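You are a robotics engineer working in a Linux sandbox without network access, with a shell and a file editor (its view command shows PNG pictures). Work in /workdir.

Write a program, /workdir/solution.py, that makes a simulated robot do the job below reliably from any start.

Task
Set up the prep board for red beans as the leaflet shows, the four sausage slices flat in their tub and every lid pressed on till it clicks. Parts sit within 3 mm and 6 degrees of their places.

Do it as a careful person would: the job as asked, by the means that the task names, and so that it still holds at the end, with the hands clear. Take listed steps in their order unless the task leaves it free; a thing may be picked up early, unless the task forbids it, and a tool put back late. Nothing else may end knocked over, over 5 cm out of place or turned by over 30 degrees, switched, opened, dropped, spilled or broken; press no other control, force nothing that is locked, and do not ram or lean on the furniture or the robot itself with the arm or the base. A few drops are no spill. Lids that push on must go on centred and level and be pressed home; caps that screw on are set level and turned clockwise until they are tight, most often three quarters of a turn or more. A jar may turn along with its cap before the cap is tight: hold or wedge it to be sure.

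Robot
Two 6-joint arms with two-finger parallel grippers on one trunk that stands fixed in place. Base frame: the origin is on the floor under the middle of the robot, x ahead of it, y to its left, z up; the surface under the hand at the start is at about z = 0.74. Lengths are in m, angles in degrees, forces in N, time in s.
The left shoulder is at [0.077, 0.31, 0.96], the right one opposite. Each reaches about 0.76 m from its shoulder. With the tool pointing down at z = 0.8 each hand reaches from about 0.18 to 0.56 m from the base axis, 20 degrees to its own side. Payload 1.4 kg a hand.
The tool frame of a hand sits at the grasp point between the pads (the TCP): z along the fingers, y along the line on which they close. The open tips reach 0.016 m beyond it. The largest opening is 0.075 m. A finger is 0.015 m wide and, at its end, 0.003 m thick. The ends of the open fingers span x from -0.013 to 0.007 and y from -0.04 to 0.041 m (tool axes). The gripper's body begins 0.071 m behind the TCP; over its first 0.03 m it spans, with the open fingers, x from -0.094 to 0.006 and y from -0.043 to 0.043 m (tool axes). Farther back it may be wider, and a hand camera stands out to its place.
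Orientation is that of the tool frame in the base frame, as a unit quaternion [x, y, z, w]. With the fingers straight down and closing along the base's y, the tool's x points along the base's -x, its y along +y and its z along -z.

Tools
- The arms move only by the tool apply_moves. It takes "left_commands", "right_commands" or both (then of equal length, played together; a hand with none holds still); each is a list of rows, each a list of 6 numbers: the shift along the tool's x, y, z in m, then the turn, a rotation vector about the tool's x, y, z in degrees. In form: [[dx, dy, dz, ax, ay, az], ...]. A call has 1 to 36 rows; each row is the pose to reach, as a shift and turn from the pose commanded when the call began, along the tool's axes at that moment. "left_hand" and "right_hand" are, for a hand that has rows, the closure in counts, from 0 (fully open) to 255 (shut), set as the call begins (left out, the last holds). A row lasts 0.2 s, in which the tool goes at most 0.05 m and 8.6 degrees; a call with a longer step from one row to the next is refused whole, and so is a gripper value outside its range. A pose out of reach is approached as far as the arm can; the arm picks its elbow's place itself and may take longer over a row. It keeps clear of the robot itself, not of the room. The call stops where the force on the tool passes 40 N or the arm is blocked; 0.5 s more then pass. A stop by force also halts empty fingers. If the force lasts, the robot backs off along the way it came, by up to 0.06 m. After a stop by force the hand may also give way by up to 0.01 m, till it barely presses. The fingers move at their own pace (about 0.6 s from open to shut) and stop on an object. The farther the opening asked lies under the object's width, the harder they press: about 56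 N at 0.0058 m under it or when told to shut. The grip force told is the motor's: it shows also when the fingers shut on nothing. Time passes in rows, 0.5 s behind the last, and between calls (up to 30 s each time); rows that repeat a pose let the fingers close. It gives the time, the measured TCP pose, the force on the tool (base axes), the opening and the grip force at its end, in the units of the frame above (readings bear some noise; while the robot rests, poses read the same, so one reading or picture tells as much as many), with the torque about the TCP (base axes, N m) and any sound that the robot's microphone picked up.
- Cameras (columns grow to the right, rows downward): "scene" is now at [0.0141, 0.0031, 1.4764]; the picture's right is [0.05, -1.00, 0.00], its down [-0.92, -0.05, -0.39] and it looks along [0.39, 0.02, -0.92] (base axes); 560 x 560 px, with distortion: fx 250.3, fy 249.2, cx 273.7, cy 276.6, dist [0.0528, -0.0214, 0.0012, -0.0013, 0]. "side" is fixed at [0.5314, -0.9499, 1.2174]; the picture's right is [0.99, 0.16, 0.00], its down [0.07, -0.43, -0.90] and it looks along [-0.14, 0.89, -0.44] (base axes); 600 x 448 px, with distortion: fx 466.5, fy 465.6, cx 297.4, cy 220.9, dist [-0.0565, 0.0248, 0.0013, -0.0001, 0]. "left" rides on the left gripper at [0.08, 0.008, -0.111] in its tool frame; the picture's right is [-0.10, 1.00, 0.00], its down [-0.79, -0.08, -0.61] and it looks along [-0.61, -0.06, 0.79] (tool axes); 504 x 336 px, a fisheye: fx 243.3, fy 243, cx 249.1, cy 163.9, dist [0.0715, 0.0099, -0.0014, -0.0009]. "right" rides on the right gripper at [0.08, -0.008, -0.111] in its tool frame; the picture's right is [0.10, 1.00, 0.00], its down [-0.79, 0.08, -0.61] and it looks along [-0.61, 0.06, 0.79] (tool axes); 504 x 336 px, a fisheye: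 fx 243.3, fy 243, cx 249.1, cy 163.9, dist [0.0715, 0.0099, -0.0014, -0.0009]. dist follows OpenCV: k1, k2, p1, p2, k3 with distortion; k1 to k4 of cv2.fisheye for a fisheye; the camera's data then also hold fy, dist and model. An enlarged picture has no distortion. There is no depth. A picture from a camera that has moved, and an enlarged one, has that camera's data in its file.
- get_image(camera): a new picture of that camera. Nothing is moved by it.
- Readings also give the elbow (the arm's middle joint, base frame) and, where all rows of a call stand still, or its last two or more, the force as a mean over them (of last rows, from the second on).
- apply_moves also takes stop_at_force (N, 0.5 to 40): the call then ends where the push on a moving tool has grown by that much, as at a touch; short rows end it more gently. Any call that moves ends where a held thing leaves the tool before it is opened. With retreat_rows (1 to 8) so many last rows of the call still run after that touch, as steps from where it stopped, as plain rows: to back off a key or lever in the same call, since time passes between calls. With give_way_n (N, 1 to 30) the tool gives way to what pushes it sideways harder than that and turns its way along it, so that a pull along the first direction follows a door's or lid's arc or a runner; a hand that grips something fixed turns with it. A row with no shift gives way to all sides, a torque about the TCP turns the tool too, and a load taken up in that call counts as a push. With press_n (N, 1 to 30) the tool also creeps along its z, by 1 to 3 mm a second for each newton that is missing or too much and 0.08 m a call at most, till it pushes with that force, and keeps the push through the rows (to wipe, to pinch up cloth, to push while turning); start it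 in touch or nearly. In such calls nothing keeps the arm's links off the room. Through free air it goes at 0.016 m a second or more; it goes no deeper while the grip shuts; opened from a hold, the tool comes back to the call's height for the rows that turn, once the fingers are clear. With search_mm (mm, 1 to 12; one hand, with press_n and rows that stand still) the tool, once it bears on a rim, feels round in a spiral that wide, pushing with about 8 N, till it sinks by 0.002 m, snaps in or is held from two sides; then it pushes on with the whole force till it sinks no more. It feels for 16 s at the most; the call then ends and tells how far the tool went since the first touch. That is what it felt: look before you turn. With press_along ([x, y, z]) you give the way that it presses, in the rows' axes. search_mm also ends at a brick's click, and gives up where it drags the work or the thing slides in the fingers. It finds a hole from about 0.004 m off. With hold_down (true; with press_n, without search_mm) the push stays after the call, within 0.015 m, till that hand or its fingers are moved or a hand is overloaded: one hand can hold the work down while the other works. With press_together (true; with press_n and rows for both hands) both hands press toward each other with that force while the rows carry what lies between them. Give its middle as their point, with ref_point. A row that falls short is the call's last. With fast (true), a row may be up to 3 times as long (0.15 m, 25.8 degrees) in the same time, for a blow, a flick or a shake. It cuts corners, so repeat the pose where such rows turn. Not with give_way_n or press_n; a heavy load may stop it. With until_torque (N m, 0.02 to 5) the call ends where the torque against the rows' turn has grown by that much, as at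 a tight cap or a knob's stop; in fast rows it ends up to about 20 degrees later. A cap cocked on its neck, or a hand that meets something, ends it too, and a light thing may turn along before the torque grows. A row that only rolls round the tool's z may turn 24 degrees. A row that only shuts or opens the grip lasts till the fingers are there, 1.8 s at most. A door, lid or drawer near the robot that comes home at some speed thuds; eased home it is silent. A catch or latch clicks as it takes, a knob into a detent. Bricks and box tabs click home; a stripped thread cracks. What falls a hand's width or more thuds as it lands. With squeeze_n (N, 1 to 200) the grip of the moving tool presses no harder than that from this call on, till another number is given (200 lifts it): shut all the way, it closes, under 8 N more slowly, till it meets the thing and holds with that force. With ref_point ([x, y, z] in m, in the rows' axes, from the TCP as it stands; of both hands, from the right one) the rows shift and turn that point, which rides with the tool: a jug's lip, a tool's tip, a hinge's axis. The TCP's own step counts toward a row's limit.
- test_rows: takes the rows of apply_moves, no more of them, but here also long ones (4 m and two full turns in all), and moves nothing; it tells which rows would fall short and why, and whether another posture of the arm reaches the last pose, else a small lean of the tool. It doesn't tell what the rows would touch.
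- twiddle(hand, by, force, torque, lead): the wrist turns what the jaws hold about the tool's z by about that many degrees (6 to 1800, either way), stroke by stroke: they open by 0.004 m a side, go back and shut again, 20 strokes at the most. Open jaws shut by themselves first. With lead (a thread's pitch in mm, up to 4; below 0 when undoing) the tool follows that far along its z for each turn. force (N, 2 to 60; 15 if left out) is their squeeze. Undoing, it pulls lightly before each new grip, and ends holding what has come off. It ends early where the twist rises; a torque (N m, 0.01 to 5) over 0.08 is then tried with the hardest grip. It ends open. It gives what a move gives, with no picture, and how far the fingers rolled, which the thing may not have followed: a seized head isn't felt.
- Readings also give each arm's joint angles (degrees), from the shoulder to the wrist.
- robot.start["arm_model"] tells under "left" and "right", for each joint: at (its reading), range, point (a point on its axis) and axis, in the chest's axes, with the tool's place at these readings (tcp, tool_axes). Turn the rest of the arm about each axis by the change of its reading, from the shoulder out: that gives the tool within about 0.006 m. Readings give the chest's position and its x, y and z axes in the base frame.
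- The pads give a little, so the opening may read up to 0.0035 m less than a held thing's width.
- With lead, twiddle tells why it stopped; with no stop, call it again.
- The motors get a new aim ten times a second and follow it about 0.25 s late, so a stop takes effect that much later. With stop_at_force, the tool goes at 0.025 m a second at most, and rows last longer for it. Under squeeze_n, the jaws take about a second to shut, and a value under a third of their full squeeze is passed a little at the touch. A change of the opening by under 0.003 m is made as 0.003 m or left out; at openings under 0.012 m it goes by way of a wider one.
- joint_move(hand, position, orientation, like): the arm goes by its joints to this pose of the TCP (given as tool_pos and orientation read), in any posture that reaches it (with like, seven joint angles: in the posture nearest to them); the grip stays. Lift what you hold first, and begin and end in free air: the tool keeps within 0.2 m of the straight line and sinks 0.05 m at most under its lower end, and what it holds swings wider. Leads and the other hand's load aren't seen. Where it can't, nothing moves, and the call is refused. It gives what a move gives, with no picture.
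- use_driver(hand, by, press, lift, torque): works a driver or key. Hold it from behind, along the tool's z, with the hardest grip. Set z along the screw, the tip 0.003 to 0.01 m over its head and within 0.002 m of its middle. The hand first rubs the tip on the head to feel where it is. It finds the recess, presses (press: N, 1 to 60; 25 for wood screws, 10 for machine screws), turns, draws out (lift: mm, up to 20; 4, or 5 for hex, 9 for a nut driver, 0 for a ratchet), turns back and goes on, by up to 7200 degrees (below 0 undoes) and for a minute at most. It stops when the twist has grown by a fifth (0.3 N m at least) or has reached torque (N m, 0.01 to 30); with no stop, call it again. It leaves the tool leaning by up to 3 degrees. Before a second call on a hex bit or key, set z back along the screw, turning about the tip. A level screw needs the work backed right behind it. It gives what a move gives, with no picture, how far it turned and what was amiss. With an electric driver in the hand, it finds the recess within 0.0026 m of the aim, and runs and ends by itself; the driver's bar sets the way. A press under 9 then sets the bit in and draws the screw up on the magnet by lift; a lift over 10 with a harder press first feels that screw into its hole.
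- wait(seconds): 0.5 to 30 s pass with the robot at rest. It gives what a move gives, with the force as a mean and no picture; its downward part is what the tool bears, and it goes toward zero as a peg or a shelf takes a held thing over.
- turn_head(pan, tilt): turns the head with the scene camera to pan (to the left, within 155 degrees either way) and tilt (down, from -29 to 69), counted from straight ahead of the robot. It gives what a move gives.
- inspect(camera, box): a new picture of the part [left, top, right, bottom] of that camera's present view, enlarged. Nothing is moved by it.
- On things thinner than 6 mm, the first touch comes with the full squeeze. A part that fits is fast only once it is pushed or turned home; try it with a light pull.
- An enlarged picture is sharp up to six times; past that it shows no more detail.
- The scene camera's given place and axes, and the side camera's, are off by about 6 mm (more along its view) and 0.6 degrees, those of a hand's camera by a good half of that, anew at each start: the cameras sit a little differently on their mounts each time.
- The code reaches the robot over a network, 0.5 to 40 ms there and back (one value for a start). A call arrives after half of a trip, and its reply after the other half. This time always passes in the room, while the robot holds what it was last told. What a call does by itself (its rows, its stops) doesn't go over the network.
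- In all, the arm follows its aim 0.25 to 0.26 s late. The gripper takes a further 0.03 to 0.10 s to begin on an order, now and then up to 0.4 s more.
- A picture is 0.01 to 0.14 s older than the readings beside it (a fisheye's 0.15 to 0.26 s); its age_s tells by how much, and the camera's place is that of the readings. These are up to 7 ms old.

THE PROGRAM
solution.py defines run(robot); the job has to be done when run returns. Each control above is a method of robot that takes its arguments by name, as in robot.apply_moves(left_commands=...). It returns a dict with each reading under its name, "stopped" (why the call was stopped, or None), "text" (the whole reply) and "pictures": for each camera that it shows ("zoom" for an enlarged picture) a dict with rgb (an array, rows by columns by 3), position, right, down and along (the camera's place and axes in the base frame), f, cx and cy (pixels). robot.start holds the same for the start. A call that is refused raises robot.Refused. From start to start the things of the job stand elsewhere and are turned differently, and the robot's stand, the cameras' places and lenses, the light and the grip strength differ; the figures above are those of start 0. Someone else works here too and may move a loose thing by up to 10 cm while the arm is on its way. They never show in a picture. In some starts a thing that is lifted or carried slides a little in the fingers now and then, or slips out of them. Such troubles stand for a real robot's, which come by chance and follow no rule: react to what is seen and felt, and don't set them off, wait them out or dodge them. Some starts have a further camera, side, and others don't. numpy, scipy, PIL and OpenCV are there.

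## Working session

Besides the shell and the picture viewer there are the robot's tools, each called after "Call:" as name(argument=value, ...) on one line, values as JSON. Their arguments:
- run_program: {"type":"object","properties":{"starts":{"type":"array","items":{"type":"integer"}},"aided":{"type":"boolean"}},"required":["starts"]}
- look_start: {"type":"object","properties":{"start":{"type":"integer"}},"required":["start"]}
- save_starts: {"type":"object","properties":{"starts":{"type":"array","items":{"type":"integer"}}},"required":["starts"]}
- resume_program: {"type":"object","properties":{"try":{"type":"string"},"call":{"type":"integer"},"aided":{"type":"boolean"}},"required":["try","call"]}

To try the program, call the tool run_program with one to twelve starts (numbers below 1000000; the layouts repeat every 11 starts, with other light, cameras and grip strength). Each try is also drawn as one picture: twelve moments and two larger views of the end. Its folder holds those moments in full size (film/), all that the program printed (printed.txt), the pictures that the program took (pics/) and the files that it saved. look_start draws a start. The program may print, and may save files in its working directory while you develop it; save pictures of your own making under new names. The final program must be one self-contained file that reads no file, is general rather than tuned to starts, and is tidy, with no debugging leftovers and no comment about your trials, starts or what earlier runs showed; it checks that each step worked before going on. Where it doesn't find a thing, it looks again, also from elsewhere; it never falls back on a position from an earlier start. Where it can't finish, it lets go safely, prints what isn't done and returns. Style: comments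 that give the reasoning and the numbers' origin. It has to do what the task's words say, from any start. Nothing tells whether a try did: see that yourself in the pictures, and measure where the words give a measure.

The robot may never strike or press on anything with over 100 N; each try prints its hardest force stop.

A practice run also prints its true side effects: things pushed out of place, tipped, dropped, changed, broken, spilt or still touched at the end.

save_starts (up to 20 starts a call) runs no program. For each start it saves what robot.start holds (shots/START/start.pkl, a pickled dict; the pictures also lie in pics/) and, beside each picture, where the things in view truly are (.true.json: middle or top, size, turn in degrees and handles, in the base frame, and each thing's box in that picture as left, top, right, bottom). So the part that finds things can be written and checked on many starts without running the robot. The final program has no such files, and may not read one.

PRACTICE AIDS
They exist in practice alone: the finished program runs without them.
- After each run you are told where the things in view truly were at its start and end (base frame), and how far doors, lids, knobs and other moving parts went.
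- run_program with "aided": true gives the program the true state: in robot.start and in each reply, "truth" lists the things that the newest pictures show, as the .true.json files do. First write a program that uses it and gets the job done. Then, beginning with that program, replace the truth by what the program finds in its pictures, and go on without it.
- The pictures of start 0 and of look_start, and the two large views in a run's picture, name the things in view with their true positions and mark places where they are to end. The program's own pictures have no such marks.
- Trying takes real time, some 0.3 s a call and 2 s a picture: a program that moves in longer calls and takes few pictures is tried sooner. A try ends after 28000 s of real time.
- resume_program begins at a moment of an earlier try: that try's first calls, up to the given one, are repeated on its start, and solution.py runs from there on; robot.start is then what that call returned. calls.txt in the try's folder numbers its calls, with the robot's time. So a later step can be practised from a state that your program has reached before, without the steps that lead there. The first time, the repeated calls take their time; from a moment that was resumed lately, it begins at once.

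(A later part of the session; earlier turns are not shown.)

```bash
cd /workdir; cat src/s3*.py src/s4*.py
```

```text
# ---------------------------------------------------------------------------
# The arms' build
# ---------------------------------------------------------------------------

SIDES = {'left': 1, 'right': -1}
# Link lengths from robot.start['arm_model'], turned back to the upright pose.
SHOULDER_OFFSET, UPPER_ARM, FOREARM, WRIST = 0.02, 0.264, np.array([-0.06, 0, 0.245]), 0.074
TOOL = np.array([0.044, 0, 0.1663])
# The joints' ranges less their readings' errors, in angles in which both arms are alike.
# The elbow is straight at 14 degrees; short of 26 it would be hard to steer.
JOINT_LOW = np.array([-142, -82, 26, -80, -79, -108]) * DEG
JOINT_HIGH = np.array([142, 112, 168, 84, 79, 108]) * DEG
# Places to work at are planned within these; on the way and in pressing, there is this much more.
JOINT_SPARE = 3 * DEG
JOINT_AXES = (2, 1, 1, 1, 0, 2)
# N m per rad, from how far each joint yielded while the tool pressed on something.
JOINT_STIFFNESS = np.array([400, 400, 350, 22, 18, 10])
FULL_OPENING = 0.075
TIP = 0.016  # the fingertips reach that far beyond the TCP


def arm_base(side):
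    return np.array([0.06, 0.3 * SIDES[side], 0.96])


def arm_frames(side, q):
    """The frames of the six links, each at its joint, and the tool's."""
    steps = (((SHOULDER_OFFSET, 0, 0), rot_y), ((0, 0, UPPER_ARM), rot_y), (FOREARM, rot_y),
             ((0, 0, WRIST), rot_x), ((0, 0, 0), rot_z))
    frames = [Pose(arm_base(side), rot_z(q[0]))]
    for (offset, turn), angle in zip(steps, q[1:]):
        frames.append(frames[-1] @ Pose(offset, turn(angle)))
    return frames + [frames[-1] @ Pose(TOOL)]


def solve_arm(side, tool):
    """The joint angles (elbow up) that give this tool pose; if it is too far, the elbow is straight."""
    wrist = tool.p - tool.R @ TOOL - arm_base(side)
    heading = math.atan2(wrist[1], wrist[0])
    m = rot_z(-heading) @ tool.R
    pitch = math.atan2(m[0, 2], m[2, 2]) % (2 * math.pi)
    out = math.hypot(wrist[0], wrist[1]) - SHOULDER_OFFSET - WRIST * math.sin(pitch)
    up = wrist[2] - WRIST * math.cos(pitch)
    forearm = math.hypot(FOREARM[0], FOREARM[2])
    cosine = (out * out + up * up - UPPER_ARM ** 2 - forearm ** 2) / (2 * UPPER_ARM * forearm)
    cosine = max(-1.0, min(1.0, cosine))
    bend = math.acos(cosine)
    shoulder = math.atan2(out, up) - math.atan2(forearm * math.sin(bend), UPPER_ARM + forearm * cosine)
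    elbow = bend + math.atan2(-FOREARM[0], FOREARM[2])
    return np.array([heading, shoulder, elbow, pitch - shoulder - elbow,
                     -math.asin(max(-1.0, min(1.0, m[1, 2]))), math.atan2(m[1, 0], m[1, 1])])


def tool_axes(heading, tilt):
    """Fingers down and closing level, then tipped by tilt toward heading, away from the camera."""
    return rot_z(heading) @ rot_y(math.pi - tilt)


@functools.cache
def camera_mount(side):
    """The hand camera's nominal pose in the tool frame."""
    s = SIDES[side]
    axes = np.array([[-0.0974 * s, 0.9952, 0], [-0.7871, -0.077 * s, -0.612],
                     [-0.6091, -0.0596 * s, 0.7908]]).T
    return Pose((0.0803, 0.008 * s, -0.111), Rotation.from_matrix(axes).as_matrix())


# A finger as two convex pieces, by corners (x, thickness, z) in the tool frame.
FINGER_PIECES = (
    ((0.007, 0.003, TIP), (-0.008, 0.003, TIP), (-0.05, 0.012, -0.024),
     (-0.05, 0.021, -0.07), (0.007, 0.021, -0.07), (0.007, 0.021, -0.055)),
    ((-0.05, 0.012, -0.024), (-0.097, 0.021, -0.04), (-0.097, 0.021, -0.056), (-0.05, 0.021, -0.07)),
)


def hide_gripper(view, tool, opening, margin):
    """Masks the hand in its own camera's picture."""
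    pieces = [[(x, y, z) for x in (0.009, -0.095) for y in (-0.045, 0.045) for z in (-0.062, -0.09)]]
    for sign in (1, -1):
        for piece in FINGER_PIECES:
            pieces.append([(x, sign * (opening / 2 + dy), z)
                           for x, thickness, z in piece for dy in (0, thickness)])
    for piece in pieces:
        view.hide(tool.world(piece), margin * view.focal[0])


class Fingers:
    """The fingers' outline as their own camera sees it, measured in its pictures:
    the inner face's far edge (x, z) and the front face's outer edge (thickness, z)."""

    kind = 'fingers'
    INNER = ((0.007, 0.0161), (-0.0042, 0.0161), (-0.015, 0.0043), (-0.025, -0.0106))
    OUTER = ((0.0025, 0.016), (0.00715, -0.0105), (0.0128, -0.024))
    TONE = (-1.1, 0, 0)

    def __init__(self, opening):
        self.pose, self.opening = Pose(), opening

    def edges(self, eye):
        parts = []
        for sign in (1, -1):
            inner = [np.array([x, sign * self.opening / 2, z]) for x, z in self.INNER]
            outer = [np.array([0.007, sign * (self.opening / 2 + t), z]) for t, z in self.OUTER]
            for corners, outward in ((inner, (-0.3, 0, 1)), (outer, (0, sign, 0))):
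                for a, b in zip(corners, corners[1:]):
                    parts.append(Edges(line(a, b, 10, 0.12), unit(b - a), outward, self.TONE))
        return Edges.join(parts).placed(self.pose)


def weight_torques(frames):
    """About what torque (N m) the arm's weight puts on its second to fifth joint."""
    masses = ((1.2, (frames[1].p + frames[2].p) / 2), (1.0, (frames[2].p + frames[3].p) / 2),
              (0.45, frames[4].p), (1.0, frames[5].world([0.003, 0, 0.055])))
    torques = []
    for joint, axis in ((1, 1), (2, 1), (3, 1), (4, 0)):
        lever = sum(mass * (centre - frames[joint].p) for mass, centre in masses[joint - 1:])
        torques.append(9.81 * (lever[0] * frames[joint].R[1, axis] - lever[1] * frames[joint].R[0, axis]))
    return np.array(torques)


class Calibration:
    """Where an arm's hand truly is when it is read at some pose.

    A Kalman filter learns it from the hand camera's views of the things. Its state:
    six joint offsets, four joints' flex under weight (rad per N m), the shift and
    tilt of the arm's base, and a rest that holds only near the last view."""

    OFFSET, FLEX, BASE, REST = slice(0, 6), slice(6, 10), slice(10, 15), slice(15, 21)
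    SIGMAS = np.r_[[2.5 * DEG] * 6, 0.001, 0.002, 0.01, 0.01, [0.008] * 3, [0.5 * DEG] * 2,
                   [0.0015] * 3, [0.3 * DEG] * 3]

    def __init__(self, side):
        self.side = side
        self.state = np.zeros(len(self.SIGMAS))
        self.doubt = np.diag(self.SIGMAS ** 2)
        self.last_view = Pose()
        self.caution = 0.0  # how much more than foreseen the elbow's and the wrist's ranges fall short

    def nearness(self, tool):
        step = self.last_view.step_to(tool)
        return math.exp(-(norm(step[:3]) / 0.25) ** 2 - (norm(step[3:]) / (60 * DEG)) ** 2)

    def joint_errors(self, q, state):
        return state[self.OFFSET] + np.r_[0, state[self.FLEX] * weight_torques(arm_frames(self.side, q)), 0]

    def base_error(self, state):
        base = Pose(arm_base(self.side))
        return base.nudged(np.r_[state[self.BASE], 0]) @ base.inverse()

    def true_pose(self, reading, state=None):
        state = self.state if state is None else state
        q = solve_arm(self.side, reading)
        tool = self.base_error(state) @ arm_frames(self.side, q + self.joint_errors(q, state))[-1]
        return tool.nudged(state[self.REST] * self.nearness(tool))

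    def joints_for(self, tool):
        """The joint readings at which the hand truly is at this pose."""
        bare = tool.nudged(-self.state[self.REST] * self.nearness(tool))
        q = solve_arm(self.side, self.base_error(self.state).inverse() @ bare)
        return q - self.joint_errors(q, self.state)

    def ranges(self, spare=0.0):
        """The lowest and the highest readings that the joints can be driven to.

        If the hand truly is pitched farther in than it is read, the elbow stalls in
        stretching and the wrist in bending up to two degrees sooner for each degree."""
        sooner = 2 * max(0.0, self.state[1:4].sum()) + self.caution
        return JOINT_LOW - spare + (0, 0, sooner, 0, 0, 0), JOINT_HIGH + spare - (0, 0, 0, sooner, 0, 0)

    def reaching(self, tool, spare=0.0):
        """The joint readings for a true pose, or None if it is out of reach."""
        q, (low, high) = self.joints_for(tool), self.ranges(spare)
        return q if (q > low).all() and (q < high).all() else None

    def confine(self, q):
        """Joint readings brought into range; for the elbow, the hand is drawn in without turning."""
        low, high = self.ranges(JOINT_SPARE)
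        return np.clip(q + max(0.0, low[2] - q[2]) * np.array([0, -0.5, 1, -0.5, 0, 0]), low, high)

    def expect(self, reading, mount):
        """The camera's pose and its covariance for a new view."""
        tool = self.true_pose(reading)
        # Some of the rest is renewed at every view, since repeated views err alike.
        keep = np.ones(len(self.state))
        keep[self.REST] = min(self.nearness(tool), 0.85)
        self.state[self.REST] *= self.nearness(tool)
        self.doubt = self.doubt * np.outer(keep, keep) + np.diag((1 - keep ** 2) * self.SIGMAS ** 2)
        self.last_view = tool
        self.expected = self.true_pose(reading) @ mount
        self.jacobian = np.array([self.expected.step_to(self.true_pose(reading, self.state + step) @ mount)
                                  for step in 1e-5 * np.eye(len(self.state))]).T / 1e-5
        return self.expected, self.jacobian @ self.doubt @ self.jacobian.T

    def learn(self, reading, mount, camera, camera_doubt):
        """Takes over the pose and covariance that a fit has made of the expected ones."""
        before = self.jacobian @ self.doubt @ self.jacobian.T
        gain = self.doubt @ self.jacobian.T @ np.linalg.inv(before)
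        for _ in range(3):
            self.state += gain @ (self.true_pose(reading) @ mount).step_to(camera)
            self.last_view = self.true_pose(reading)
        self.doubt = self.doubt + gain @ (camera_doubt - before) @ gain.T


# ---------------------------------------------------------------------------
# Finding things from the head
# ---------------------------------------------------------------------------

# What is searched: all of the table that the arms could reach.
SEARCH_X, SEARCH_Y = (0.19, 0.88), (-0.80, 0.78)


def stitch(pictures, pose=None):
    """One view from several enlargements of the same picture, which differ only in scale and shift."""
    focal = max(p['f'] for p in pictures)
    spans = [(np.array([[0, 0], p['rgb'].shape[1::-1]]) - (p['cx'], p['cy'])) * focal / p['f']
             for p in pictures]
    low, high = np.floor(np.min(spans, (0, 1))), np.ceil(np.max(spans, (0, 1)))
    size = tuple((high - low).astype(int))
    rgb, filled = np.zeros((size[1], size[0], 3), np.uint8), np.zeros(size[::-1], np.uint8)
    for p in pictures:
        k = focal / p['f']
        warp = np.array([[k, 0, -low[0] - k * p['cx']], [0, k, -low[1] - k * p['cy']]])
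        inside = cv2.warpAffine(np.ones(p['rgb'].shape[:2], np.float32), warp, size) > 0.99
        rgb[inside] = cv2.warpAffine(p['rgb'], warp, size, flags=cv2.INTER_CUBIC,
                                     borderMode=cv2.BORDER_REPLICATE)[inside]
        filled[inside] = 1
    view = View(dict(pictures[0], rgb=rgb, f=focal, cx=-low[0], cy=-low[1]), pose)
    view.usable = cv2.erode(filled, np.ones((5, 5))).astype(np.float32)
    return view


def table_grid(step, z, xs=SEARCH_X, ys=SEARCH_Y):
    x, y = np.meshgrid(np.arange(*xs, step), np.arange(*ys, step), indexing='ij')
    return np.stack([x, y, np.full_like(x, z)], -1)


def table_tone(view, spots=None):
    """The tone at most of these spots; by default at most of the space before the robot."""
    if spots is None:
        spots = table_grid(0.015, TABLE_Z, (0.25, 0.7), (-0.4, 0.4))
    pixels = view.project(spots).reshape(-1, 2)
    return np.median(view.sample(view.tones, pixels[view.sample(view.usable, pixels) > 0.99]), 0)


def likeness(tones, model):
    """How well tones (less the table's) pass for the model's, from 0 to 1."""
    difference = tones - model
    hue_slack = 0.07 + 0.2 * norm(np.asarray(model)[..., 1:])
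    return np.exp(-0.5 * ((difference[..., 0] / 0.3) ** 2 + (norm(difference[..., 1:]) / hue_slack) ** 2))


def match_patch(view, z, weight, patch, headings):
    """The pose at the height z where a patch best covers the pixels that weight marks.

    patch(x, y) tells where it wants them (1) and where not (-1)."""
    step = 0.004
    grid = table_grid(step, z)
    image = view.sample(weight.astype(np.float32), view.project(grid))
    x, y = np.meshgrid(*[np.arange(-62, 63) * step] * 2, indexing='ij')
    best, pose = -np.inf, None
    for heading in headings:
        c, s = math.cos(heading), math.sin(heading)
        wanted = patch(c * x + s * y, c * y - s * x)
        kernel = (wanted > 0) / (wanted > 0).sum() - (wanted < 0) / (wanted < 0).sum()
        score = cv2.filter2D(image, -1, kernel, borderType=cv2.BORDER_CONSTANT)
        if score.max() > best:
            best = score.max()
            pose = Pose(grid[np.unravel_index(score.argmax(), score.shape)], rot_z(heading))
    return pose, best


def find_board(view, table, camera_doubt=FIXED):
    """The wooden rectangle of the board's size; its recesses tell which way round it lies.

    That size is known, so it also corrects the view's camera, as far as that is in doubt."""
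    def patch(x, y):
        beyond = np.maximum(np.abs(x) - Board.HALF[0], np.abs(y) - Board.HALF[1])
        return np.where(beyond < 0, 1, np.where(beyond < 0.025, -1, 0))

    wood = likeness(view.tones - table, TONES['wood'][0])
    pose, score = match_patch(view, TABLE_Z + Board.THICKNESS, wood, patch, np.arange(0, 180, 2) * DEG)
    found, camera = [], view.pose
    for turn in (0, math.pi):
        board, view.pose = Board(pose @ Pose(R=rot_z(turn))), camera
        for reach in (DEG, 0):
            fit = Fit(view, {board: on_table(0.03, 3 * DEG)}, (), camera_doubt, reach)
        found.append((fit.support[board], board, view.pose))
    support, board, corrected = max(found, key=lambda option: option[0])
    good = score > 0.2 and support > 0.5
    view.pose = corrected if good else camera
    return board if good else None


class Leaflet:
    """The standing leaflet. Its pose is that of the middle of its lower edge, x pointing behind it."""

    kind = 'leaflet'
    HALF_WIDTH, LENGTH, LEAN = 0.213, 0.30, 30 * DEG
    top_tone = TONES['white'][0]

    def __init__(self, pose):
        self.pose = pose
        self.sheet = pose @ Pose(R=rot_y(self.LEAN))

    def crossing(self, starts, directions, grow=0.0):
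        low, high = slab(self.sheet.local(starts), directions @ self.sheet.R,
                         np.array([0.01, -self.HALF_WIDTH, 0]), np.array([0.012, self.HALF_WIDTH, self.LENGTH]))
        return low.max(1), high.min(1)

    def hide_in(self, view):
        view.hide(self.sheet.world([(0.003, y, z) for y in (-self.HALF_WIDTH, self.HALF_WIDTH)
                                    for z in (0, self.LENGTH)]), 0)


def find_leaflet(view, table):
    """A white band of the leaflet's width with bare table before and beside it."""
< truncated lines 317-371 >
...udes])
        for _ in range(2 * count + 2 + len(attitudes)):
            attitude, best = np.unravel_index(scores.argmax(), scores.shape)
            if scores[attitude, best] < 0.12:
                break
            scores[attitude, norm(spots - spots[best]) < 0.015] = 0
            axes = rot_z(direction(view.pose.p - spots[best])) @ attitudes[attitude]
            part = Part(like.kind, like.colour, like.posed(spots[best], axes))
            fit = Fit(view, {part: doubt}, others, reach=0)
            if fit.seen[part] > 0.35:
                match = min(1.0, colour_match(view, table, part, others) / 0.55)
                mirages = sum(norm(part.middle - mirage) < 0.025 for mirage in like.mirages)
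                found.append((fit.support[part] * match - handicap - 0.2 * mirages, part))
    chosen = []
    for quality, part in sorted(found, key=lambda pair: -pair[0]):
        if all(norm(part.middle - other.middle) > 1.7 * part.radius for _, other in chosen):
            chosen.append((quality, part))
    return chosen[:count]


def outline_scores(view, table, like, spots, axes):
    """For each spot, how much of a part's outline shows there, with the part's colour within."""
    model = Part(like.kind, like.colour, like.posed(np.zeros(3), axes))
    toward = unit((view.pose.p - spots) * (1, 1, 0))

    def tones_at(local, rows):
        points = (spots[rows, None] + toward[rows, None] * local[:, :1]
                  + np.cross(UP, toward[rows])[:, None] * local[:, 1:2] + UP * local[:, 2:])
        return view.sample(view.tones, view.project(points)) - table

    # A jar's label and a tub's mouth look otherwise, but its colour has to show near one end.
    tones = tones_at(line(model.pose.p, model.top, 2, 0.1), slice(None))
    rows = np.maximum(likeness(tones, model.top_tone), likeness(tones, model.side_tone)).max(1) > 0.2
    rows &= view.sample(view.usable, view.project(spots + model.middle)) > 0.5
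    scores = np.zeros(len(spots))
    if rows.any():
        eye = view.pose.p - spots[rows]
        edges = model.edges(np.array([np.median(norm(eye[:, :2])), 0, np.median(eye[:, 2])]))[::3]
        inside, outside = (tones_at(edges.points + offset * edges.normals, rows) for offset in (-0.002, 0.002))
        inner = np.maximum(likeness(inside, edges.inner), likeness(inside, model.side_tone))
        scores[rows] = (np.clip(norm(inside - outside) / 0.25, 0, 1) * inner).mean(1)
    return scores


def scan_side(view, part, others, heights):
    """The colours all round a jar at some heights, and how well the view shows each degree, from 0 to 1."""
    radial = ring(360)[0]
    points = part.pose.world(radial * LABEL_RADIUS + np.multiply.outer(heights, UP)[:, None])
    pixels, eye = view.project(points), part.pose.local(view.pose.p) - UP * np.mean(heights)
    facing = (unit(eye * (1, 1, 0) - radial * part.radius) * radial).sum(1)
    # Two pixels to the millimetre are as good as any more.
    weight = np.clip((facing - 0.3) / 0.5, 0, 1) * min(1.0, view.focal[0] / norm(eye) / 2000)
    shown = (view.sample(view.usable, pixels) > 0.99) & (norm(eye[:2]) > 0.35 * norm(eye))
    starts = points.reshape(-1, 3)
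    for other in others:
        if other is not part:
            enter, leave = other.crossing(starts, unit(view.pose.p - starts), 0.001)
            shown &= (leave < np.maximum(enter, 0.003)).reshape(shown.shape)
    return view.sample(view.smooth, pixels), weight * shown.all(0)


def read_label(view, jar, others):
    """Notes where the view shows the jar's label. It has far more blue in it than any jar above and below."""
    colours, weight = scan_side(view, jar, others, (0.017, 0.0385, 0.023, 0.0255, 0.03, 0.0325))
    blue = colours[..., 2] + 12
    ratio = blue[2:].max(0) / blue[:2].min(0)
    labelled = ratio > np.maximum(1.5, (1 + ndimage.maximum_filter1d(ratio, 15, mode='wrap')) / 2)
    for sign, stretches in ((1, labelled), (-1, ~labelled)):
        # Stretches of under 9 degrees are letters or glints.
        long = ndimage.grey_opening(stretches & (weight > 0), 9, mode='wrap')
        jar.label += long * weight * (sign - jar.label)


def cap_evidence(view, jar, others):
    """By how much more the hue steps where the jar's cap should begin than as far from its other end."""
    heights = CAP_FROM + np.array([0.0045, -0.004])
    colours, weight = scan_side(view, jar, others, np.r_[heights, jar.height - heights])
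    hues = np.einsum('hnc,n->hc', tone(colours)[..., 1:], weight) / (weight.sum() + 1e-9)
    return norm(hues[0] - hues[1]) - norm(hues[2] - hues[3])


def rim_contrast(view, part):
    """How much the brightness varies just inside the rim of the end that faces the camera."""
    z = part.height * (part.pose.local(view.pose.p)[2] > part.height / 2)
    rings = np.multiply.outer(part.radius - np.arange(0.0018, 0.0065, 0.0005), ring(48)[0])
    brightness = view.sample(view.tones, view.project(part.pose.world(rings + z * UP)))[..., 0]
    return np.percentile(np.ptp(brightness, axis=0), 65)


def is_reversed(view, part, others):
    """Whether the view shows the part's ends the other way round than its pose has them."""
    top_shows = part.pose.local(view.pose.p)[2] > part.height / 2
    if part.kind == 'jar':
        return cap_evidence(view, part, others) < 0
    if part.kind == 'slice':
        return not top_shows and part.pose.lean > 75 * DEG
    # A tub is open at its top and a lid underneath. Open ends measured over 0.5, plain ones under 0.2.
    return (rim_contrast(view, part) > 0.33) != (top_shows == (part.kind == 'tub'))


def clash(a, b, eye):
    """Whether two candidates can't both be there: they overlap, or one would hide the other."""
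    low, high = sorted((a, b), key=lambda part: part.spot[2])
    apart = norm((a.middle - b.middle)[:2])
    if apart < low.radius + 0.01 and high.spot[2] > low.spot[2] + 2 * low.rise - 0.007:
        return False  # The one lies on the other.
    if apart < sum(min(part.radius, part.height / 2) if part.fallen else part.radius for part in (a, b)) - 0.008:
        return True
    for front, back in ((a, b), (b, a)):
        crown = back.middle + UP * back.rise
        enter, leave = front.crossing(crown[None], unit(eye - crown)[None], -0.008 * (front.kind == 'slice'))
        if leave[0] > max(enter[0], 0):
            return True
    return False


class Scene:
    """What is known of the table: the things, each with its pose and the covariance of that."""

    def __init__(self):
        tubs, jars = Board.ROWS['tub'][3], Board.ROWS['jar'][3]
        self.tubs = [Part('tub', colour, None) for colour in tubs]
        self.lids = [Part('lid', colour, None) for colour in tubs]
        self.jars = [Part('jar', colour, None) for colour in jars]
        self.slices = [Part('slice', 'meat', None) for _ in range(4)]
        self.plate = Part('plate', 'white', None)
        self.board, self.leaflet, self.wall = None, None, 0.45
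        self.placed, self.clicked = [], []

    @property
    def all_parts(self):
        return [self.plate] + self.tubs + self.jars + self.lids + self.slices

    @property
    def parts(self):
        return [part for part in self.all_parts if part.pose is not None]

    @property
    def loose(self):
        """The job's parts that still lie about."""
        return [part for part in self.parts if part not in self.placed and part is not self.plate]

    @property
    def things(self):
        return [thing for thing in (self.board, self.leaflet) if thing] + self.parts

    def host(self, part):
        """The tub that a part belongs in or on, if any."""
        if part.kind == 'lid':
            return self.tubs[self.lids.index(part)]
        return self.tubs[-1] if part.kind == 'slice' else None

    def goal(self, part):
        """Where the part's foot is when the fingers let go of it for good."""
        host = self.host(part)
        if not host:
            return self.board.seat(part)
        mouth = host.top if host in self.placed else self.board.seat(host) + UP * host.height
        return mouth - LID_RESTING * UP * (part.kind == 'lid')

    def label_turn(self, jar, axes):
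        """By what angle a jar with these axes has to be turned for its label to face the board's front."""
        return wrap(self.board.front - direction(axes @ jar.label_middles().mean(0)))

    def is_done(self, part):
        return part in (self.clicked if part.kind == 'lid' else self.placed)

    def anchor(self):
        """Whatever is in its place rides with the board, within the play that it has there."""
        stack = TUB_FLOOR
        for part in self.placed:
            host = self.host(part)
            foot, play = self.board.seat(host or part), 0.0005
            if part.kind == 'lid':
                foot[2] += host.height - (LID_HOME if part in self.clicked else LID_RESTING)
            elif part.kind == 'slice':
                foot[2] += stack
                stack, play = stack + part.height, 0.003
            part.pose, part.doubt = part.resting(foot, part.pose.R), on_table(play)

    def forget(self, part):
        """The part's place is no longer known."""
        part.pose = None
        part.doubt_label(0)
        for record in (self.placed, self.clicked):
            if part in record:
                record.remove(part)

    def review(self, view):
        """The parts that a view from the head doesn't show where they were."""
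        def shift_of(thing, doubt):
            before = thing.pose
            fit = Fit(view, {thing: doubt}, self.things, reach=0.8 * DEG)
            shift, thing.pose = norm(thing.pose.p - before.p), before
            return 0.0 if fit.seen[thing] < 0.25 else shift if fit.support[thing] > 0.35 else math.inf

        if self.leaflet:
            self.leaflet.hide_in(view)
        if shift_of(self.board, on_table(0.006, DEG)) > 0.008:
            self.board = find_board(view, table_tone(view)) or self.board
        self.anchor()
        # Of a closed tub only its lid shows well, and of what it holds too little.
        covered = [part if part.kind == 'slice' else self.host(part) for part in self.placed]
        return [part for part in self.parts if part not in covered and shift_of(part, on_table(0.006)) > 0.01]

    def ground(self, spots):
        """Of spots on the table those short of the leaflet and the wall, raised onto whatever is there."""
        free = spots[:, 1] < self.wall
        if self.leaflet:
            local = self.leaflet.pose.local(spots)
            free &= (local[:, 0] < 0) | (np.abs(local[:, 1]) > Leaflet.HALF_WIDTH)
        spots, board = spots[free], self.board
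        spots[(np.abs(board.pose.local(spots)[:, :2]) < Board.HALF).all(1), 2] = board.pose.p[2]
        floors = [(board.seat(part), 0.008) for part in self.tubs + self.jars]
        floors += [(part.top, part.radius) for part in self.placed if part.kind != 'slice']
        if self.plate.pose is not None:
            floors.append((self.plate.pose.p + PLATE_FLOOR * UP, self.plate.radius - 0.01))
        for middle, radius in floors:
            spots[norm((spots - middle)[:, :2]) < radius, 2] = middle[2]
        return spots

    def search(self, view, tidy=False, least=CLEAR_FIND):
        """Looks for the parts whose place isn't known. While all is tidy, they stand upright on the table."""
        table = table_tone(view)
        if self.leaflet:
            self.leaflet.hide_in(view)
        missing = [part for part in self.all_parts if part.pose is None]
        for colour in dict.fromkeys(part.colour for part in missing):
            wanted = [part for part in missing if part.colour == colour]
            spots = self.ground(table_grid(0.003, TABLE_Z).reshape(-1, 3))
            options = {}
            for like in {part.kind: part for part in wanted}.values():
                if tidy or like is self.plate:
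                    places, ways = spots[spots[:, 2] < RAISED_Z], [UPRIGHT]
                else:
                    places, ways = spots, [UPRIGHT, LYING, LEANING]
                found = find_parts(view, table, like, places, self.things, ways, 6 if like.kind == 'slice' else 3)
                options[like.kind] = [(quality, part) for quality, part in found if quality > least
                                      and not any(clash(part, other, view.pose.p) for other in self.parts)]
            # Things of one colour pass for each other, so they are chosen together.
            best, chosen = 0.0, ()
            for choice in itertools.product(*(options[part.kind] + [(0.0, None)] for part in wanted)):
                total = sum(quality for quality, _ in choice)
                there = [part for _, part in choice if part]
                if total > best and not any(clash(a, b, view.pose.p) for a, b in itertools.combinations(there, 2)):
                    best, chosen = total, choice
            for part, (quality, found) in zip(wanted, chosen):
                if found:
                    part.pose = found.pose
                    part.unsure |= found.astray or quality < CLEAR_FIND
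                    # The head camera's errors bend the map, the more the farther from the board.
                    part.doubt = on_table(0.002 + 0.008 * norm(found.pose.p - self.board.pose.p))

    def make_out(self, view, part, near):
        """Finds from a close view how a part lies near some point; returns whether it is there."""
        others = [thing for thing in self.things if thing is not part]
        spots = self.ground(table_grid(0.002, TABLE_Z, *(near[:2, None] + (-0.045, 0.045))).reshape(-1, 3))
        around = self.ground(table_grid(0.01, TABLE_Z).reshape(-1, 3))
        table = table_tone(view, around[around[:, 2] == TABLE_Z])
        found = [(quality, other) for quality, other in
                 find_parts(view, table, part, spots, others, [UPRIGHT, LYING, LEANING], 3)
                 if not any(clash(other, known, view.pose.p) for known in self.parts if known is not part)]
        if not found or found[0][0] < 0.3:
            return False
        # It may lean a little, or lie higher than thought.
        tries = []
        for doubt, handicap in ((on_table(0.003, 4 * DEG), 0.0), (spread(0.004, 8 * DEG), 0.1)):
            part.pose, part.doubt = found[0][1].pose, doubt
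            for _ in range(2):
                support = Fit(view, {part: doubt}, others, reach=0).support[part]
            tries.append((support - handicap, part.pose, doubt / 2))
        support, part.pose, part.doubt = max(tries, key=lambda option: option[0])
        # Its distance is what the view tells worst. Anything it could lie on is at least 12 mm high.
        sight, lift = part.middle - view.pose.p, part.spot[2] - found[0][1].spot[2]
        if lift < 0.007:
            part.pose = part.pose.shifted(-sight * lift / sight[2])
        if is_reversed(view, part, others):
            part.pose = part.flipped()
        return support > 0.45
```

```bash
cd /workdir; cat src/s7*.py
```

```text
# ---------------------------------------------------------------------------
# The job
# ---------------------------------------------------------------------------

# Push fits take up to about 25 N; the robot stops by itself at 40 N.
LID_FORCE = 32
# Enough for the fingertips to carry a part along on the table, and short of denting a slice.
DRAG_FORCE = {'lid': 5, 'slice': 3.3}
# If all goes well, a part takes up to four moves: two stopovers, placing and pressing.
MOST_MOVES, MOST_MENDS, MOST_DRAGS, MOST_SETBACKS = 20, 20, 4, 30


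class Job:

    def __init__(self, robot):
        self.robot = robot
        self.scene = Scene()
        self.hands = [Hand(robot, side) for side in SIDES]
        self.out = None  # the hand that is over the table
        self.stance = None  # the last one that it took up
        self.eye = None  # the head camera's true pose
        self.moves, self.mends, self.drags, self.rescues, self.presses = (collections.Counter() for _ in range(5))

    # --- Getting about -----------------------------------------------------

    def travel(self, hand, goal, opening=None):
        """Brings a hand above goal, the other one out of its way first."""
        if self.out not in (None, hand):
            self.park()
        self.out = hand
        route = plan_route(hand, goal, Room(self.scene, [hand.held]))
        if not route:
            raise Trouble(f'the {hand.side} hand has no free way to {goal.p.round(3)}')
        here = hand.pose
        if route[0].p[2] > here.p[2] + 0.002:
            # Slowly out of the narrow first, and the fingers move only once they are clear.
            hand.follow([here.shifted(UP * min(rise, route[0].p[2] - here.p[2]))
                         for rise in (0.004, 0.01, 0.02, 0.04, 1)], rest=0)
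        hand.arrive(route[1:], opening)

    def park(self):
        if self.out:
            self.travel(self.out, parked(self.out.side))
            self.out = None

    # --- Looking -----------------------------------------------------------

    def head_view(self):
        """The head's whole picture, and a sharper one of the table made of three enlargements."""
        robot = self.robot
        whole = View(robot.get_image(camera='scene')['pictures']['scene'], self.eye)
        pictures = []
        for y in (0.41, 0, -0.41):
            corners = whole.project(np.array([(x, y + dy, z) for x, z in ((0.22, TABLE_Z), (0.83, 0.8))
                                              for dy in (-0.27, 0.27)]))
            box = np.r_[np.maximum(corners.min(0), 0), np.minimum(corners.max(0), whole.size)]
            pictures.append(robot.inspect(camera='scene', box=[int(v) for v in box])['pictures']['zoom'])
        return whole, stitch(pictures, self.eye)

    def first_survey(self):
        scene = self.scene
        for hand in self.hands:
            hand.send(joint_sweep(hand.side, hand.reading, parked(hand.side)), FULL_OPENING)
        for pan, tilt in ((0, 58), (0, 50), (10, 62), (-10, 62)):
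            self.robot.turn_head(pan=pan, tilt=tilt)
            self.robot.wait(seconds=0.5)
            whole, view = self.head_view()
            table = table_tone(view)
            # The head camera's stated pose is worst along its line of sight.
            scene.board = find_board(view, table, spread((0.006, 0.006, 0.012), 0.5 * DEG))
            if scene.board:
                self.eye = whole.pose = view.pose
                scene.leaflet, scene.wall = find_leaflet(view, table), find_wall(whole)
                return scene.search(view, tidy=True)
        raise Trouble('the prep board is not to be seen')

    def survey(self, least=CLEAR_FIND):
        self.park()
        _, view = self.head_view()
        for part in self.scene.review(view):
            # Among the others on the board the head may miss it, so a hand looks closer.
            if part not in self.scene.placed or not self.confirm(part):
                self.scene.forget(part)
        self.scene.search(view, least=least)

    def stand_over(self, hand, azimuth, distance, z, turn, tilt):
        """Brings the hand over the table and returns the point under it. Angles count toward its own side."""
        mirror = SIDES[hand.side] * DEG
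        point = arm_base(hand.side) * (1, 1, 0) + rot_z(azimuth * mirror) @ (distance, 0, z)
        self.travel(hand, Pose(point, tool_axes((azimuth + turn) * mirror, tilt * DEG)), FULL_OPENING)
        return np.r_[point[:2], TABLE_Z]

    def calibrate(self, hand):
        """Three views from unlike postures tell the joints' errors apart."""
        for posture in ((-35, 0.40, 0.93, 0, 15), (-30, 0.42, 0.90, 40, 10), (-15, 0.48, 0.90, -25, 35)):
            point = self.stand_over(hand, *posture)
            hand.see_fingers(hand.picture(hand.pose.p, 100))
            hand.place_view(hand.picture(), self.scene, point, 8)

    def seek(self, part):
        """Looks for a part with the head, then with the hands, which see behind things."""
        self.survey(least=0.15)
        for turn, hand, azimuth in itertools.product((0, -40, 40), self.hands, (-40, -15, 10)):
            if part.pose is not None:
                return
            point = self.stand_over(hand, azimuth, 0.38, 0.97, turn, 20)
            view = hand.picture()
            hand.place_view(view, self.scene, point, 8)
            self.scene.search(view)

    def look(self, hand, target, point, half=140):
        """Takes a picture round a point, where the target has to be unless it is hidden, and learns from it."""
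        for boldness in (5, 10, 10):
            view = hand.picture(point, half) if half else hand.picture()
            fit = hand.place_view(view, self.scene, point, boldness)
            there = target is None or fit and (fit.support[target] > 0.3 or fit.seen[target] < 0.12)
            jar, support = target, fit and target and fit.support[target] * (fit.seen[target] > 0.3)
            if hand.held:
                jar, support = hand.held, hand.see_held(view, self.scene)
            if support and support > 0.55 and jar.kind == 'jar' and not (jar.fallen or hand.suspected):
                read_label(view, jar, self.scene.things)
            if there and not hand.suspected:
                break
            # From a little higher there are other things in front and behind.
            hand.follow([hand.pose.shifted(UP * 0.02)], rest=5)
        hand.suspected = None
        if not there:
            raise Trouble(f'the {target} is not where it was')
        return view

    def examine(self, part):
        """Brings an empty hand over a part that is in its place, and fits the part to its view.

        Returns the stance, with the fingertips on the part, and the share of its outline that agrees."""
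        scene = self.scene
        room = Room(scene, [part, scene.host(part)] + scene.slices)
        options = by_cost(Stance(hand, Hold(part, tilt, 0.0, 0.0), part.pose.p, room, -2 * part.radius)
                          for hand in self.hands for tilt in TILTS if tilt > 0)
        if not options:
            raise Trouble(f'no hand gets at the {part}')
        stance = self.stance = min(options, key=lambda option: option.cost + 0.3 * (option.hand is not self.out))
        self.travel(stance.hand, stance.tool(part.pose.p).shifted(UP * 0.035), FULL_OPENING)
        view = self.look(stance.hand, scene.board, part.top)
        poses, doubt = [part.pose], part.doubt
        if part.kind == 'lid' and part not in scene.clicked:
            # Set on over 3 mm off, a lid rides on the rim with one side, and leans 12 degrees to the other.
            poses += [part.pose.nudged(np.r_[0.004 * low + 0.002 * UP, 12 * DEG * axis]) for low, axis in zip(*ring(8))]
            doubt = spread(0.0012, (1.5 * DEG, 1.5 * DEG, 0))
        fits = []
        for part.pose in poses:
            fits.append((Fit(view, {part: doubt}, scene.things, FIXED, 0).support[part], part.pose))
        support, part.pose = max(fits, key=lambda pair: pair[0] - 0.3 * pair[1].lean)
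        return stance, support

    def confirm(self, part):
        """Whether a part is in its place. Shadows and its neighbours may spoil much of its outline."""
        return self.examine(part)[1] > (0.35 if part.kind == 'slice' else 0.25)

    def inspect(self, part):
        """Makes out how a part lies that has been dropped or has given trouble."""
        scene, near = self.scene, part.middle
        # Along its axis, the camera sees one of its ends.
        along = np.abs(np.cos(HEADINGS - direction(part.pose.R[:, 2]))) * math.sin(part.pose.lean)
        stance = plan_look(self.hands, scene, part, 2 * along)
        part.unsure = False
        if not stance:
            return
        stance.blame()
        self.travel(stance.hand, stance.tool(part.spot), FULL_OPENING)
        scene.forget(part)
        self.look(stance.hand, None, near, 0)
        if not scene.make_out(self.look(stance.hand, None, near), part, near):
            part.pose, part.unsure = None, True
            part.mirages.append(near)

    def find_label(self, jar):
        """Looks at a jar from where an end of its label is likeliest to show, till it has been seen.

        Returns whether that could be done."""
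        while not jar.label_known:
            chance = np.mean([shows_label_end(direction(jar.pose.R @ middle)) for middle in jar.label_middles()], 0)
            for heading in jar.label_looks:
                chance[np.abs(wrap(HEADINGS - heading)) < 25 * DEG] = 0
            stance = plan_look(self.hands, self.scene, jar, np.where(chance > 0.2, 3 * chance, -math.inf))
            if not stance:
                return False
            jar.label_looks.append(stance.heading)
            self.travel(stance.hand, stance.tool(jar.spot), FULL_OPENING)
            self.look(stance.hand, jar, jar.middle, 0)
            self.look(stance.hand, jar, jar.middle, 70)
        return True

    # --- Handling ----------------------------------------------------------

    def take(self, stance):
        hand, hold, part = stance.hand, stance.hold, stance.hold.part
        self.stance = stance
        self.travel(hand, hold.grasp(stance.heading), stance.opening)
        for half in (0, 140, 140, 140):
            self.look(hand, part, part.middle, half)
            hover = hold.grasp(stance.heading).shifted(UP * (hold.depth + 0.012))
            if half and norm(hover.p - hand.pose.p) < 0.005:
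                break
            hand.settle(hover, 0.003, rest=3)
        grasp = hold.grasp(stance.heading)
        hand.settle(grasp.shifted(UP * (hold.depth + 0.005)), 0.0018)
        if hand.settle(grasp, 0.0015, 0.005, stop_at_force=8) > min(0.009, 0.45 * hold.depth):
            raise Trouble(f'the fingers did not get down round the {part}')
        if not hand.close_on(part, hold.width):
            hand.grip(stance.opening)
            raise Trouble(f'the fingers did not close on the {part}')

    def line_up(self, hand, target, aim, height):
        """Brings the hand to this height over the pose aim(), which pictures of the target refine."""
        self.travel(hand, aim())
        self.look(hand, target, aim().world(hand.in_hand.p), 0)
        for _ in range(3):
            hand.settle(aim().shifted(UP * (height + 0.006)), 0.003, rest=3)
            self.look(hand, target, aim().world(hand.in_hand.p))
            miss = hand.held.pose.step_to(aim() @ hand.in_hand)
            if norm(miss[:2]) < 0.004 and norm(miss[3:5]) < 2.5 * DEG:
                break
        hand.settle(aim().shifted(UP * height), 0.0009, CREEP)
        return aim()

    def let_go(self, stance):
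        hand, part = stance.hand, stance.hand.held
        if hand.has_lost_hold():
            raise Trouble(f'the {part} has left the fingers')
        hand.grip(stance.opening)
        part.pose, hand.held = hand.pose @ hand.in_hand, None
        # Each grasp turns a jar by a degree or two.
        part.doubt_label(0.1)

    def set_down(self, stance):
        hand, part = stance.hand, stance.hand.held
        self.travel(hand, hand.carrying(stance, stance.spot))
        self.look(hand, None, stance.spot, 0)
        down = hand.carrying(stance, stance.spot)
        hand.settle(down.shifted(UP * 0.012), 0.002)
        hand.lower(down, 5)
        self.let_go(stance)
        part.pose = part.resting(np.r_[part.spot[:2], TABLE_Z], part.pose.R)
        part.doubt, part.unsure = on_table(0.003), isinstance(stance.hold, Clasp)

    def seat(self, stance):
        hand, part, scene = stance.hand, stance.hand.held, self.scene
        planned = stance.heading

        def aim():
            if self.minds_label(part):
                axes = hand.carrying(stance, stance.spot).R @ hand.in_hand.R
                stance.heading += scene.label_turn(part, axes)
                if abs(stance.heading - planned) > 15 * DEG:
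                    raise Trouble(f'the label of the {part} is not where it was thought to be')
            return hand.carrying(stance, scene.board.seat(part))

        for _ in range(3):
            if hand.lower(self.line_up(hand, scene.board, aim, Board.DEPTH + 0.004), 8) < Board.DEPTH / 2:
                return self.let_go(stance)
        raise Trouble(f'the {part} does not go into its recess')

    def fill_in(self, stance):
        hand = stance.hand
        tub = self.scene.host(hand.held)
        down = self.line_up(hand, tub, lambda: hand.carrying(stance, tub.top), 0.005)
        # Opened inside the tub's mouth, the fingertips would take hold of it.
        tips = down.world([(x, y, TIP) for x in (-0.0045, 0.007) for y in (-0.02, 0.02)])[:, 2].min()
        hand.settle(down.shifted(UP * (tub.top[2] + 0.0045 - tips)), 0.0009, CREEP)
        self.let_go(stance)
        if hand.opening < stance.opening - 0.002:
            hand.grip(hand.opening - 0.006)

    def put_on(self, stance):
        hand, lid, scene = stance.hand, stance.hand.held, self.scene
        clicks = hand.clicks
        down = self.line_up(hand, scene.host(lid), lambda: hand.carrying(stance, scene.goal(lid)), LID_RESTING + 0.003)
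        hand.lower(down, 6)
        self.let_go(stance)
        self.presses[lid] = 0
        if hand.clicks > clicks:
            scene.clicked.append(lid)

    def press_home(self, lid):
        """Presses on the lid's middle with the shut fingertips; held by its rim, it would slip first."""
        scene = self.scene
        self.presses[lid] += 1
        tries = self.presses[lid]
        stance, support = self.examine(lid)
        if support < 0.35 and tries == 1:
            raise Trouble(f'the {lid} is not to be seen on its tub')
        askew = lid.pose.lean > 5 * DEG
        if tries > (2 if askew else 3):
            # It is taken off and put on anew.
            scene.placed.remove(lid)
            lid.doubt = spread(0.002, (2 * DEG, 2 * DEG, 0))
            return
        hand, clicks = stance.hand, stance.hand.clicks
        touch, top = stance.tool(scene.goal(lid)), stance.tool(lid.pose.p)
        hand.grip(0, squeeze_n=40)
        hand.settle(touch.shifted(UP * 0.01), 0.0015)
        try:
            if askew:
                # Drawn toward its high side, it drops over the rim.
                high = -unit(lid.pose.R[:, 2] * (1, 1, 0))
                hand.stroke([top] + [top.shifted(0.012 * rot_z(veer * DEG) @ high) for veer in (0, 50, -50)], 4)
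                if tries == 1:
                    return  # It is looked at again before it is pressed.
            elif tries > 1:
                hand.stroke([touch] + [touch.shifted(0.012 * radial) for radial in ring(8)[0]] + [touch], 2.5)
            hand.press(touch, LID_FORCE)
        finally:
            if hand.clicks > clicks:
                scene.clicked.append(lid)
            scene.anchor()
        if lid not in scene.clicked:
            raise Trouble(f'the {lid} has not clicked')

    def draw_in(self, drag, part):
        hand = drag.hand
        self.drags[part] += 1
        self.travel(hand, drag.tool(part.pose.p, part.height), FULL_OPENING)
        self.look(hand, part, part.middle)
        hand.grip(0, squeeze_n=40)
        on = drag.tool(part.pose.p, part.height)
        hand.settle(on.shifted(UP * 0.012), 0.002)
        hand.stroke([on.shifted(drag.pull * share) for share in np.linspace(0, 1, 6)],
                    DRAG_FORCE[part.kind] + 0.4 * self.drags[part])
        part.pose = None
        self.survey()

    # --- The order of things -----------------------------------------------

    def carry(self, move):
        scene, part = self.scene, move.pick.hold.part
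        self.take(move.pick)
        if not move.put.for_good:
            return self.set_down(move.put)
        {'tub': self.seat, 'jar': self.seat, 'slice': self.fill_in, 'lid': self.put_on}[part.kind](move.put)
        scene.placed.append(part)
        scene.anchor()
        # Only four slices that all lie flat bring the last one to just under the tub's rim.
        if part.kind == 'slice' and all(map(scene.is_done, scene.slices)) and not self.confirm(part):
            scene.forget(part)
            raise Trouble('the last slice does not lie flat on the other three')
        # Of the 6 degrees allowed, 1.5 are left for the error of the look.
        if self.minds_label(part) and self.find_label(part) and abs(scene.label_turn(part, part.pose.R)) > 4.5 * DEG:
            scene.placed.remove(part)
            print(f'The label of the {part} is askew.')

    def minds_label(self, part):
        """A jar is to show its label as on the leaflet. If that fails again and again, it goes in as it is."""
        return part.kind == 'jar' and self.moves[part] < MOST_MOVES - 6

    def tidy_up(self):
        """Makes one move for a part that is not ready to be taken; returns whether there was one."""
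        scene, hands = self.scene, self.hands
        for part in (part for part in scene.loose if self.mends[part] < MOST_MENDS):
            room, action = Room(scene, [part]), None
            if part.unsure:
                action = functools.partial(self.inspect, part)
            elif part.astray:
                move = (plan_righting(hands, scene, part) if part.fallen
                        else plan_fetch(stances(hands, part, part.pose.p, room), room, part))
                action = move and functools.partial(self.carry, move)
            if not action and not part.fallen:
                # From 0.68 m on, a grasp needs a straight elbow, or the camera nearly on the
                # table. Such parts are drawn in first, while little stands in the arm's way.
                drag = self.drags[part] < MOST_DRAGS and plan_drag(hands, scene, part, 0.68)
                action = drag and functools.partial(self.draw_in, drag, part)
            if action:
                self.mends[part] += 1
                action()
                return True
        return False

    def bring_on(self, part):
        """Makes one move that brings a part nearer to its place; returns whether there was one."""
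        scene, hands = self.scene, self.hands
        if not self.minds_label(part):
            move = plan_move(hands, scene, part)
        elif self.find_label(part):
            move = plan_move(hands, scene, part, scene.label_turn(part, part.pose.R))
        else:
            room = Room(scene, [part])
            move = plan_fetch(stances(hands, part, part.pose.p, room), room, part)
        if move and move.put.for_good and self.rescues[part] < 3:
            rescue = plan_rescue(hands, scene, part)
            self.rescues[part] += bool(rescue)
            move = rescue or move
        drag = not move and self.drags[part] < MOST_DRAGS and plan_drag(hands, scene, part, 0.6)
        if move:
            self.carry(move)
        elif drag:
            self.draw_in(drag, part)
        return bool(move or drag)

    def advance(self, todo):
        """Makes one move that brings one of these parts on."""
        for part in todo:
            if part in self.scene.placed:
                self.moves[part] += 1
                return self.press_home(part)
        if self.tidy_up():
            return
        for part in (part for part in todo if part.pose is not None and not part.fallen):
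            self.moves[part] += 1
            if self.bring_on(part):
                return
            self.moves[part] -= 1
        part = todo[0]
        self.moves[part] += 3
        if part.pose is None:
            return self.seek(part)
        clearing = plan_clearing(self.hands, self.scene, part)
        if not clearing:
            part.unsure = True
            raise Trouble(f'there is no way to bring the {part} to its place')
        self.carry(clearing)

    def pending(self):
        """What is left to do of the first unfinished step of the leaflet."""
        scene = self.scene
        for parts in (scene.tubs, scene.slices, scene.lids, scene.jars):
            todo = [part for part in parts if not scene.is_done(part) and self.moves[part] < MOST_MOVES
                    and scene.host(part) in scene.placed + [None]]
            if todo:
                # The hand reaches over the nearer places, so the farthest is filled first.
                return sorted(todo, key=lambda part: -min(bearing(side, scene.goal(part))[1] for side in SIDES))
        return []

    def free_hand(self):
        """Sets down on a free place whatever the hand still holds."""
        hand = self.out
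        if not hand or not hand.held:
            return
        part = hand.held
        hand.send([])
        if hand.has_lost_hold():
            hand.held, part.pose = None, None
            return
        room = Room(self.scene, [part])
        spots = free_spots(room, part)
        for spot in spots[np.argsort(norm(spots - hand.pose.p))]:
            stance = Stance(hand, self.stance.hold, spot, room)
            if stance.cost < stance.hold.cost + part.mishaps[hand.side, stance.hold.tilt] + 1:
                return self.set_down(stance)
        raise Trouble(f'there is no place to set the {part} down')

    def work(self):
        """Does the job, as far as it can be done."""
        self.first_survey()
        # The head checks on everything after each step of the leaflet, and after any trouble.
        step, setbacks, fresh = 'tub', 0, list(self.hands)
        while setbacks < MOST_SETBACKS:
            try:
                if fresh:
                    self.calibrate(fresh.pop())
                    continue
                self.free_hand()
                todo = self.pending()
                if not todo or todo[0].kind != step:
                    self.survey()
                    todo = self.pending()
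                    if not todo:
                        return
                    step = todo[0].kind
                self.advance(todo)
            except (Trouble, self.robot.Refused) as trouble:
                print(f'Trouble: {trouble}.')
                step, setbacks = None, setbacks + 1
                if self.stance:
                    self.stance.blame()
                    part = self.stance.hold.part
                    part.unsure = part not in self.scene.placed

    def withdraw(self):
        """Leaves the hands empty and clear of everything."""
        for _ in range(3):
            try:
                self.free_hand()
                return self.park()
            except (Trouble, self.robot.Refused) as trouble:
                print(f'Trouble: {trouble}.')

    def report(self):
        scene = self.scene
        for part in scene.tubs + scene.slices + scene.lids + scene.jars:
            if not scene.is_done(part):
                lack = 'has not clicked' if part in scene.placed else 'is not in its place'
                print(f'Not done: the {part} {lack}.')


def run(robot):
    job = Job(robot)
    try:
        job.work()
    except (Trouble, robot.Refused, np.linalg.LinAlgError) as trouble:
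        print(f'Giving up: {trouble}.')
    job.withdraw()
    job.report()
```

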